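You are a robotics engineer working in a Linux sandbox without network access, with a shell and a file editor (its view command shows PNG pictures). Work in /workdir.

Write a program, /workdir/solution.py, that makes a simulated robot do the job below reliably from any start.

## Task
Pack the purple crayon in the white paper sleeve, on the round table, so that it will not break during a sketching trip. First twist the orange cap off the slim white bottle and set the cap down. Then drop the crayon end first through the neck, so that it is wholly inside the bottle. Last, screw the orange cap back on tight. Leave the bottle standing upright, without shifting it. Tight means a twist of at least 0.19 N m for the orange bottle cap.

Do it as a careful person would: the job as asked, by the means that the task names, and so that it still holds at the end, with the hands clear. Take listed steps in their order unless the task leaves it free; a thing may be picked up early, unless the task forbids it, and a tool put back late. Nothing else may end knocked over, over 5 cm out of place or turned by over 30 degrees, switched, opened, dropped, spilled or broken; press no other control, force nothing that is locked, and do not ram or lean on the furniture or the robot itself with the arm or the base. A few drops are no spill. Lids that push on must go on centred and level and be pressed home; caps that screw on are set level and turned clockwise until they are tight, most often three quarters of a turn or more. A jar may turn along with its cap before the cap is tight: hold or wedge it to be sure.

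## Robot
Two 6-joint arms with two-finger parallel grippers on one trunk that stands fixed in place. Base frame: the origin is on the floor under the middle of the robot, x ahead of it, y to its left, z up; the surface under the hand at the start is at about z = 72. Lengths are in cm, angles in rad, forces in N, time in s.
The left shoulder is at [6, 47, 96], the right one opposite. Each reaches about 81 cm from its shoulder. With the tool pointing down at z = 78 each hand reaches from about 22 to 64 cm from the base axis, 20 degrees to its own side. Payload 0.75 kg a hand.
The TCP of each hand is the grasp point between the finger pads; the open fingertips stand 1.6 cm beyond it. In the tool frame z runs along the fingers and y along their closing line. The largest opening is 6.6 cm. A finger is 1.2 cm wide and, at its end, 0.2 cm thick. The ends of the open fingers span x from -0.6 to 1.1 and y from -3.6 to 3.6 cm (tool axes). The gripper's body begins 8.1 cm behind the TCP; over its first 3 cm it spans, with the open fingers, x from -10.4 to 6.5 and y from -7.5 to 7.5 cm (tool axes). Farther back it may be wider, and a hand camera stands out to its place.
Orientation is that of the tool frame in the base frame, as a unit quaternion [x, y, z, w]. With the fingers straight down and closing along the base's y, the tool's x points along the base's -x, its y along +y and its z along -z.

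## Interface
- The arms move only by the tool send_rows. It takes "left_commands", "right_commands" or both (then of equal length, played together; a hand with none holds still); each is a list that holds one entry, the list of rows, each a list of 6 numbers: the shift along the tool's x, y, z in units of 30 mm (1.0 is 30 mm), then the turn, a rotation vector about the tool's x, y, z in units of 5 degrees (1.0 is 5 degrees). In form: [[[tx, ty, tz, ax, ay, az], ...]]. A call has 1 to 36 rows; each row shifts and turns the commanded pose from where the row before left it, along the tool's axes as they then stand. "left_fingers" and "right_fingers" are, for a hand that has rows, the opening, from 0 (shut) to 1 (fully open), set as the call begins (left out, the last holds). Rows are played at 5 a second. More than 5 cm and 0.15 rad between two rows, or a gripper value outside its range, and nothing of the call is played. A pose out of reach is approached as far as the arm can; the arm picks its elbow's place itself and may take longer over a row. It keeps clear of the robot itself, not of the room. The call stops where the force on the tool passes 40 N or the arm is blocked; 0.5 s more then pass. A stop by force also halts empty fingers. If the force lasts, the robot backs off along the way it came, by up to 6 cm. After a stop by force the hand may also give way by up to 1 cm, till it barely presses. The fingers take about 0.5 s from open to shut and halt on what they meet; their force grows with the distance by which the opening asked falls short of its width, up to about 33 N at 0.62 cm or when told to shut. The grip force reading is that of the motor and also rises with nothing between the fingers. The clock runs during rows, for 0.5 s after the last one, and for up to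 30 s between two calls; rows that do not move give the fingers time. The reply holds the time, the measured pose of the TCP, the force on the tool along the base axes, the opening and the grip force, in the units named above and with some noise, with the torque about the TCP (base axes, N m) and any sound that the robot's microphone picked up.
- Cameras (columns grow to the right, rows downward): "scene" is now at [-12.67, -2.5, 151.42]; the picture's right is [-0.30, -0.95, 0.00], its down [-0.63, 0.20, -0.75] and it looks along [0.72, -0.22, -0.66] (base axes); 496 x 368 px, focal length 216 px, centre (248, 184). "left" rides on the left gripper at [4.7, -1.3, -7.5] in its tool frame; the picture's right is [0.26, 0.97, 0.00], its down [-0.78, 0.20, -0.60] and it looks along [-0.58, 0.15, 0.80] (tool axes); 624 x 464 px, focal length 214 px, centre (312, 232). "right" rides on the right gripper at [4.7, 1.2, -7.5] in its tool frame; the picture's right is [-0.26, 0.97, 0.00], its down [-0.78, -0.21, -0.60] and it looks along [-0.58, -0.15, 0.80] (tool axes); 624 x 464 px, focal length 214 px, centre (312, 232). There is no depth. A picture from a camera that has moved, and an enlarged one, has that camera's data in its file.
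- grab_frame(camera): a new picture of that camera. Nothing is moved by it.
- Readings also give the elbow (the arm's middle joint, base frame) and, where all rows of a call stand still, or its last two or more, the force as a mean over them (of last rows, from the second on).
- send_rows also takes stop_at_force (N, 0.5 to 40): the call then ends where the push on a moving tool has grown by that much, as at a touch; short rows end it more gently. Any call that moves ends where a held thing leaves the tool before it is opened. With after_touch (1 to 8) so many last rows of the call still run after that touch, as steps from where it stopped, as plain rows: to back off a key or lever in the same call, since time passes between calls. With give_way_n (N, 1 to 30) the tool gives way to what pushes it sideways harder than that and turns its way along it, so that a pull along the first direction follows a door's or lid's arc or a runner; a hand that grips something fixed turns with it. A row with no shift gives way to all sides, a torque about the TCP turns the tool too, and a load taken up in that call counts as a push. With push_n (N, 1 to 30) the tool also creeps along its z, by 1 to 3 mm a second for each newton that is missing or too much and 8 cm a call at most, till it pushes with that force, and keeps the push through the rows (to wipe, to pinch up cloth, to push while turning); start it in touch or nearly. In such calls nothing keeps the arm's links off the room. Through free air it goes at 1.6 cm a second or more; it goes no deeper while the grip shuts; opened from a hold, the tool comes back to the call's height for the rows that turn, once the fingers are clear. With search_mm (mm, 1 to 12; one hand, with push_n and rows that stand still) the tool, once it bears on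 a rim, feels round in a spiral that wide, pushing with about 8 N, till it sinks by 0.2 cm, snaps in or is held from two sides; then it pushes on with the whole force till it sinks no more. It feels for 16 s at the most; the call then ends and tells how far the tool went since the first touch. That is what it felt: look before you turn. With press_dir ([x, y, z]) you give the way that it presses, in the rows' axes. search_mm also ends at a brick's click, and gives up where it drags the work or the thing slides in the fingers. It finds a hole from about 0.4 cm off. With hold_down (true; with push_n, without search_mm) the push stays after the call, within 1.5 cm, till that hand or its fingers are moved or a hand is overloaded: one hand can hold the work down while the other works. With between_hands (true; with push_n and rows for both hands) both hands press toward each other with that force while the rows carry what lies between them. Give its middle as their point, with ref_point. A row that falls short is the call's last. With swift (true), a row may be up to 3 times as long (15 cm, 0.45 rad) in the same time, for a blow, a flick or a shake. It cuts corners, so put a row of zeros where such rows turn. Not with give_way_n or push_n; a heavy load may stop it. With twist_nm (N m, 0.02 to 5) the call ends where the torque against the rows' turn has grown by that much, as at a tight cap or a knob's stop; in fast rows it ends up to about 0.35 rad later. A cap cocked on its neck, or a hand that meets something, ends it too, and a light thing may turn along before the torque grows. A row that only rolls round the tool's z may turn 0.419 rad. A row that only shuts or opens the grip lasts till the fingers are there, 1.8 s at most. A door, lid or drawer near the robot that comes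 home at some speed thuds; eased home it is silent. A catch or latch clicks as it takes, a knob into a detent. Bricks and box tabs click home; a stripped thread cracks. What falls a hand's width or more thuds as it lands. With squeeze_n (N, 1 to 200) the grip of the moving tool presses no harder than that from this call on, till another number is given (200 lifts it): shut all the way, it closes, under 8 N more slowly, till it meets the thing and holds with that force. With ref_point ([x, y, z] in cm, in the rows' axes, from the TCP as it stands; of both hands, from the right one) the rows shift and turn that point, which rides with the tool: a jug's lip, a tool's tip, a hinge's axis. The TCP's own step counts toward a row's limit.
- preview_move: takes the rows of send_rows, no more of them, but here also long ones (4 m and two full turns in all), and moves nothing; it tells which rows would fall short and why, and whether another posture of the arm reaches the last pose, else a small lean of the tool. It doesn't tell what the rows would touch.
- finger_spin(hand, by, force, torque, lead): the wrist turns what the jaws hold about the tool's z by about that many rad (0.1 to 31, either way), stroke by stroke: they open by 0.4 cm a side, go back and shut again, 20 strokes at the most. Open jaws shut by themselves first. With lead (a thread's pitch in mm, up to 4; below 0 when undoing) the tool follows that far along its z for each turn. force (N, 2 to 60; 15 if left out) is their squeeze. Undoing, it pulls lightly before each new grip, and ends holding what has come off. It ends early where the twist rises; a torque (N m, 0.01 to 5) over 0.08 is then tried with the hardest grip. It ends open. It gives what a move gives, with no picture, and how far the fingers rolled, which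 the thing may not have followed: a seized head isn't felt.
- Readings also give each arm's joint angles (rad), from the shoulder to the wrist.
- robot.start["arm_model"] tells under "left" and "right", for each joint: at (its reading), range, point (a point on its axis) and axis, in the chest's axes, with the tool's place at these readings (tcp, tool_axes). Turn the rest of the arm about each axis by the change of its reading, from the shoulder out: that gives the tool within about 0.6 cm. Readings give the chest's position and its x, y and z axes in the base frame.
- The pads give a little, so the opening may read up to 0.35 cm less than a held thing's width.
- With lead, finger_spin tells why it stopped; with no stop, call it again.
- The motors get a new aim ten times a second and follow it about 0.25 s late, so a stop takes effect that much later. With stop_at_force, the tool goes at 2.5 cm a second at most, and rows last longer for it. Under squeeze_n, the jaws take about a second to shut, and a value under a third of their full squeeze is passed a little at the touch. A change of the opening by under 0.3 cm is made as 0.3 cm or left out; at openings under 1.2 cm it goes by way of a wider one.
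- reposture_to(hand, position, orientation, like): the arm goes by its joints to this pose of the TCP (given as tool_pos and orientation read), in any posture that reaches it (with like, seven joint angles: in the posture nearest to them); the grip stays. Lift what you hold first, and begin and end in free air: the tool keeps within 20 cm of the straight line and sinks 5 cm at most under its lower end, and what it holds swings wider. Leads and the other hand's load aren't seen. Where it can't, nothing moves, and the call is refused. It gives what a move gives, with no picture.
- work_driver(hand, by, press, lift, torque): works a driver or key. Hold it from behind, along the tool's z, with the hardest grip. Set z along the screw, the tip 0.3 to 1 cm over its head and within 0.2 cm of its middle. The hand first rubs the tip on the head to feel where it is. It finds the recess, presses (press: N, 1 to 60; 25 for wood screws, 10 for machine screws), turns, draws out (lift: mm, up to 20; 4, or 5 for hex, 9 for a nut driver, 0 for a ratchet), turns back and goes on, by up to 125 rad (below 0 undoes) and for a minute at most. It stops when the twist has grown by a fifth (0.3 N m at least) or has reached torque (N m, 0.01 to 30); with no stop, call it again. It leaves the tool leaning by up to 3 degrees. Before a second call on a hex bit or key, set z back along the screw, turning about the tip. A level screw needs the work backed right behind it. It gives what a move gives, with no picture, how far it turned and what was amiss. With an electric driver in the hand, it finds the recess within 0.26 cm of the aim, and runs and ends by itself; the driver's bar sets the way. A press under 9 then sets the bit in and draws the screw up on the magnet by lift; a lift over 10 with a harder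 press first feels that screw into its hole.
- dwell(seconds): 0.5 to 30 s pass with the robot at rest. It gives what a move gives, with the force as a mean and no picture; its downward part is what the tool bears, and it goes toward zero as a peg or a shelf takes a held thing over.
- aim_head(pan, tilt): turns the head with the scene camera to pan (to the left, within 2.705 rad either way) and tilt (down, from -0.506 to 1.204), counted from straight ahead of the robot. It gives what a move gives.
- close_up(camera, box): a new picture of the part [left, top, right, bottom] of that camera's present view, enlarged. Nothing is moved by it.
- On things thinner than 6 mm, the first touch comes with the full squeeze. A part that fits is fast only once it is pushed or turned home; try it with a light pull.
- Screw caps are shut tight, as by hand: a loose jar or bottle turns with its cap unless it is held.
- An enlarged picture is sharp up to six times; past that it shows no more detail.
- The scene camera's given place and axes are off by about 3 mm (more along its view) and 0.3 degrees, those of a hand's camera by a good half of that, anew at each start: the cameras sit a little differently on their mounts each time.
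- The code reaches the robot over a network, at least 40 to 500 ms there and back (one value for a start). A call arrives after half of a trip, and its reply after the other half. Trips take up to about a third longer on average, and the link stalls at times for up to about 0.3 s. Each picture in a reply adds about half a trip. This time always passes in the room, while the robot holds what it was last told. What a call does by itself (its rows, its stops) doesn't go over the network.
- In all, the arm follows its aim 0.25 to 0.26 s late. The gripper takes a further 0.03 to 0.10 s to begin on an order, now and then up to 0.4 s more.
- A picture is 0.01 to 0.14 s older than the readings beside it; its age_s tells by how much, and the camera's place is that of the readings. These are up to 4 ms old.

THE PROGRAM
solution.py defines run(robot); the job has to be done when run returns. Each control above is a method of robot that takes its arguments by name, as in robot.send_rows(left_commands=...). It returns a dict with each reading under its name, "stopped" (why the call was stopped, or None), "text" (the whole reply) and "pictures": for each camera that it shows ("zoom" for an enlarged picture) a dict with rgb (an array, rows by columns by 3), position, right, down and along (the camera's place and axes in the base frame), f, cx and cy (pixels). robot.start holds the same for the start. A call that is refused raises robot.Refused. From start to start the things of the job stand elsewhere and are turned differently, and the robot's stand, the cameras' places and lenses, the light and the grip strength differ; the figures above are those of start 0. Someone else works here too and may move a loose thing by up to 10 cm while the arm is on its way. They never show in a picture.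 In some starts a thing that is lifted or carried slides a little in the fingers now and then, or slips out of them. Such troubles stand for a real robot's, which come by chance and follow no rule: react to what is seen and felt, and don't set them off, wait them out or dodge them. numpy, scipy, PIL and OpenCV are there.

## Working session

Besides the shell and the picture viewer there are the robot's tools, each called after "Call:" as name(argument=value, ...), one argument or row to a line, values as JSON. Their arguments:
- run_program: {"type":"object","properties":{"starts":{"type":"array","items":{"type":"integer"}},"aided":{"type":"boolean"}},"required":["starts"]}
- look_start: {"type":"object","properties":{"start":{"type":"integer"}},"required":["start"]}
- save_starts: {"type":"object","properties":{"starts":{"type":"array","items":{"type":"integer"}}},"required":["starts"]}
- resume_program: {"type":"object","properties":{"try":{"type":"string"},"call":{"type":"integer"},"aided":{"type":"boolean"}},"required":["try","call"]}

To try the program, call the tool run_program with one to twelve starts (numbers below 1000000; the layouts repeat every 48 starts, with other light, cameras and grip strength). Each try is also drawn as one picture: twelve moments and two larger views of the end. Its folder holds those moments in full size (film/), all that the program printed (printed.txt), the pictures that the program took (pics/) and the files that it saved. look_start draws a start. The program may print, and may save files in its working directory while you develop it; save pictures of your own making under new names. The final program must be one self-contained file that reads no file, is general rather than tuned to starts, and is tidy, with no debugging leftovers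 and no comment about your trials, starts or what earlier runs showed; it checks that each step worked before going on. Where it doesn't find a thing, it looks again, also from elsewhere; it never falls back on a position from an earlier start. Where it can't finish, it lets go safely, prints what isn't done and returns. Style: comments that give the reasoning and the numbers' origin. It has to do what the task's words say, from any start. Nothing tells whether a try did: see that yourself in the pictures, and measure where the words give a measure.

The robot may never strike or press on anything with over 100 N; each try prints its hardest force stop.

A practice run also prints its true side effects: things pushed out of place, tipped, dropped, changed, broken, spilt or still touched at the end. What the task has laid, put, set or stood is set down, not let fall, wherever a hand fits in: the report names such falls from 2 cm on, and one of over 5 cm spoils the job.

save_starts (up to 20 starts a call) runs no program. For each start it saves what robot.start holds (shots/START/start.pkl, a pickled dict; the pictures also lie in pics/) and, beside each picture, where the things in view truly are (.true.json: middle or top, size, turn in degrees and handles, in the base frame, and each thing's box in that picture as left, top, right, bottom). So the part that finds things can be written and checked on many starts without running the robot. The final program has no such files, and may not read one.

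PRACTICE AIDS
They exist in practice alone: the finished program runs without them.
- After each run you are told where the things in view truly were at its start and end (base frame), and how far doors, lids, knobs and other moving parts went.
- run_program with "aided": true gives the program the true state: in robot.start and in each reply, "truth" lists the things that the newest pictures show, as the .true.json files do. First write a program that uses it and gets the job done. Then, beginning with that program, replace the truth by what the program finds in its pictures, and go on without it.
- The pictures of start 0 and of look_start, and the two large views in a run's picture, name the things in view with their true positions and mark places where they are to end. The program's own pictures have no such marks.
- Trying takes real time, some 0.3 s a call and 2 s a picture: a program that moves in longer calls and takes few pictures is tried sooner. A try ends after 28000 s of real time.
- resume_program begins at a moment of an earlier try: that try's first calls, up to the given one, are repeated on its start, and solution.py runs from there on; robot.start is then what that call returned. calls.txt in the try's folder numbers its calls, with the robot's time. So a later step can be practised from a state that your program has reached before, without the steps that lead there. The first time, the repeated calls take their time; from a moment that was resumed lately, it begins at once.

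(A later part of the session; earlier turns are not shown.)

View /workdir/m.png

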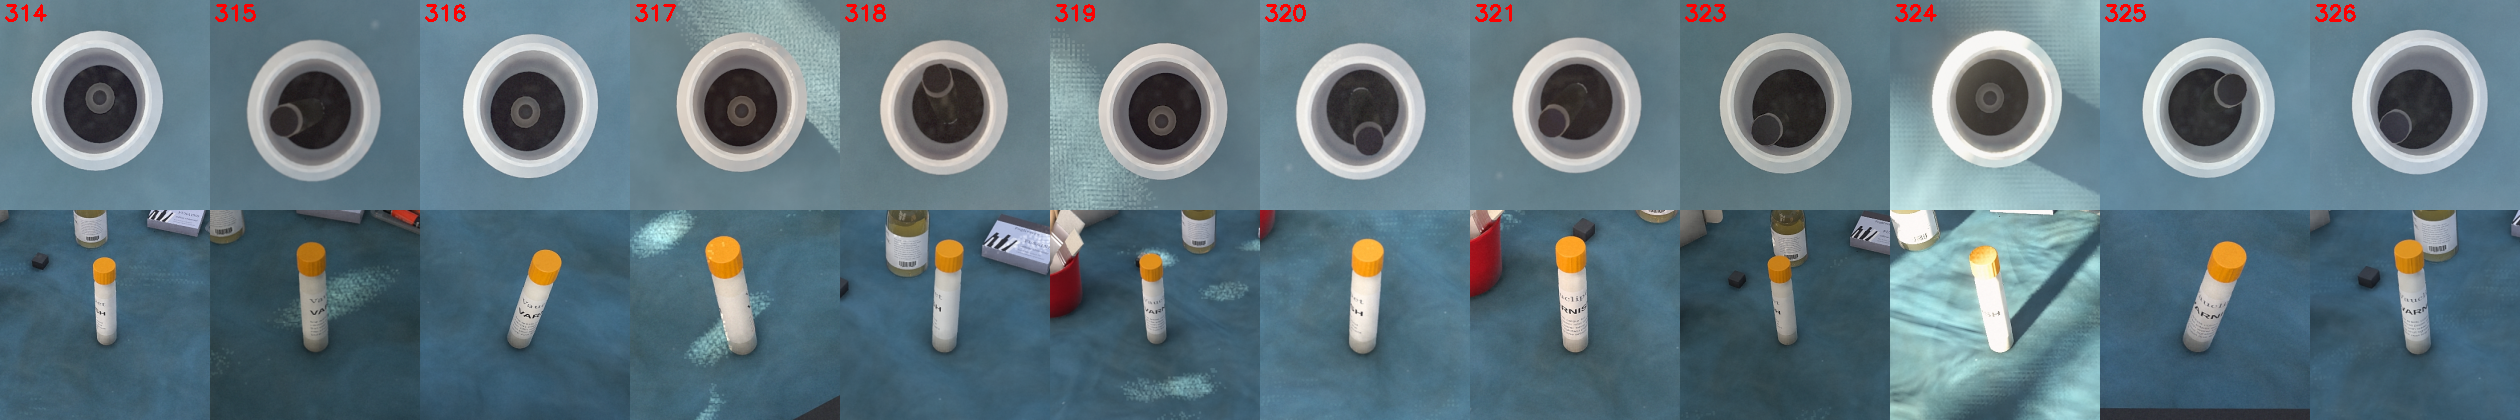

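View /workdir/m2.png

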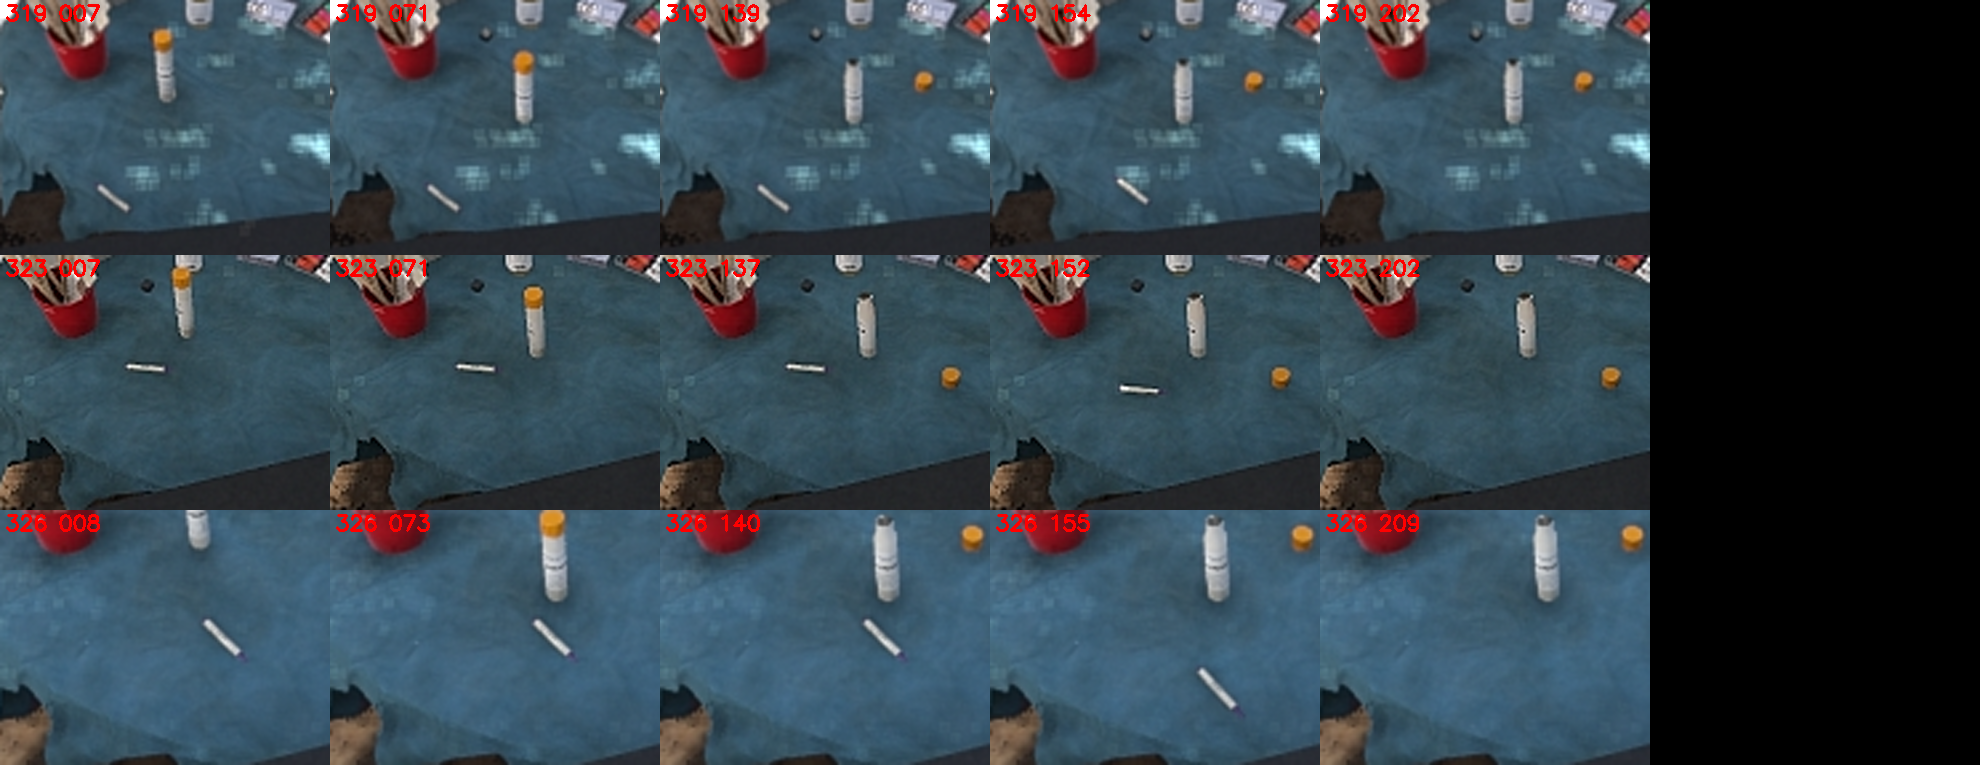

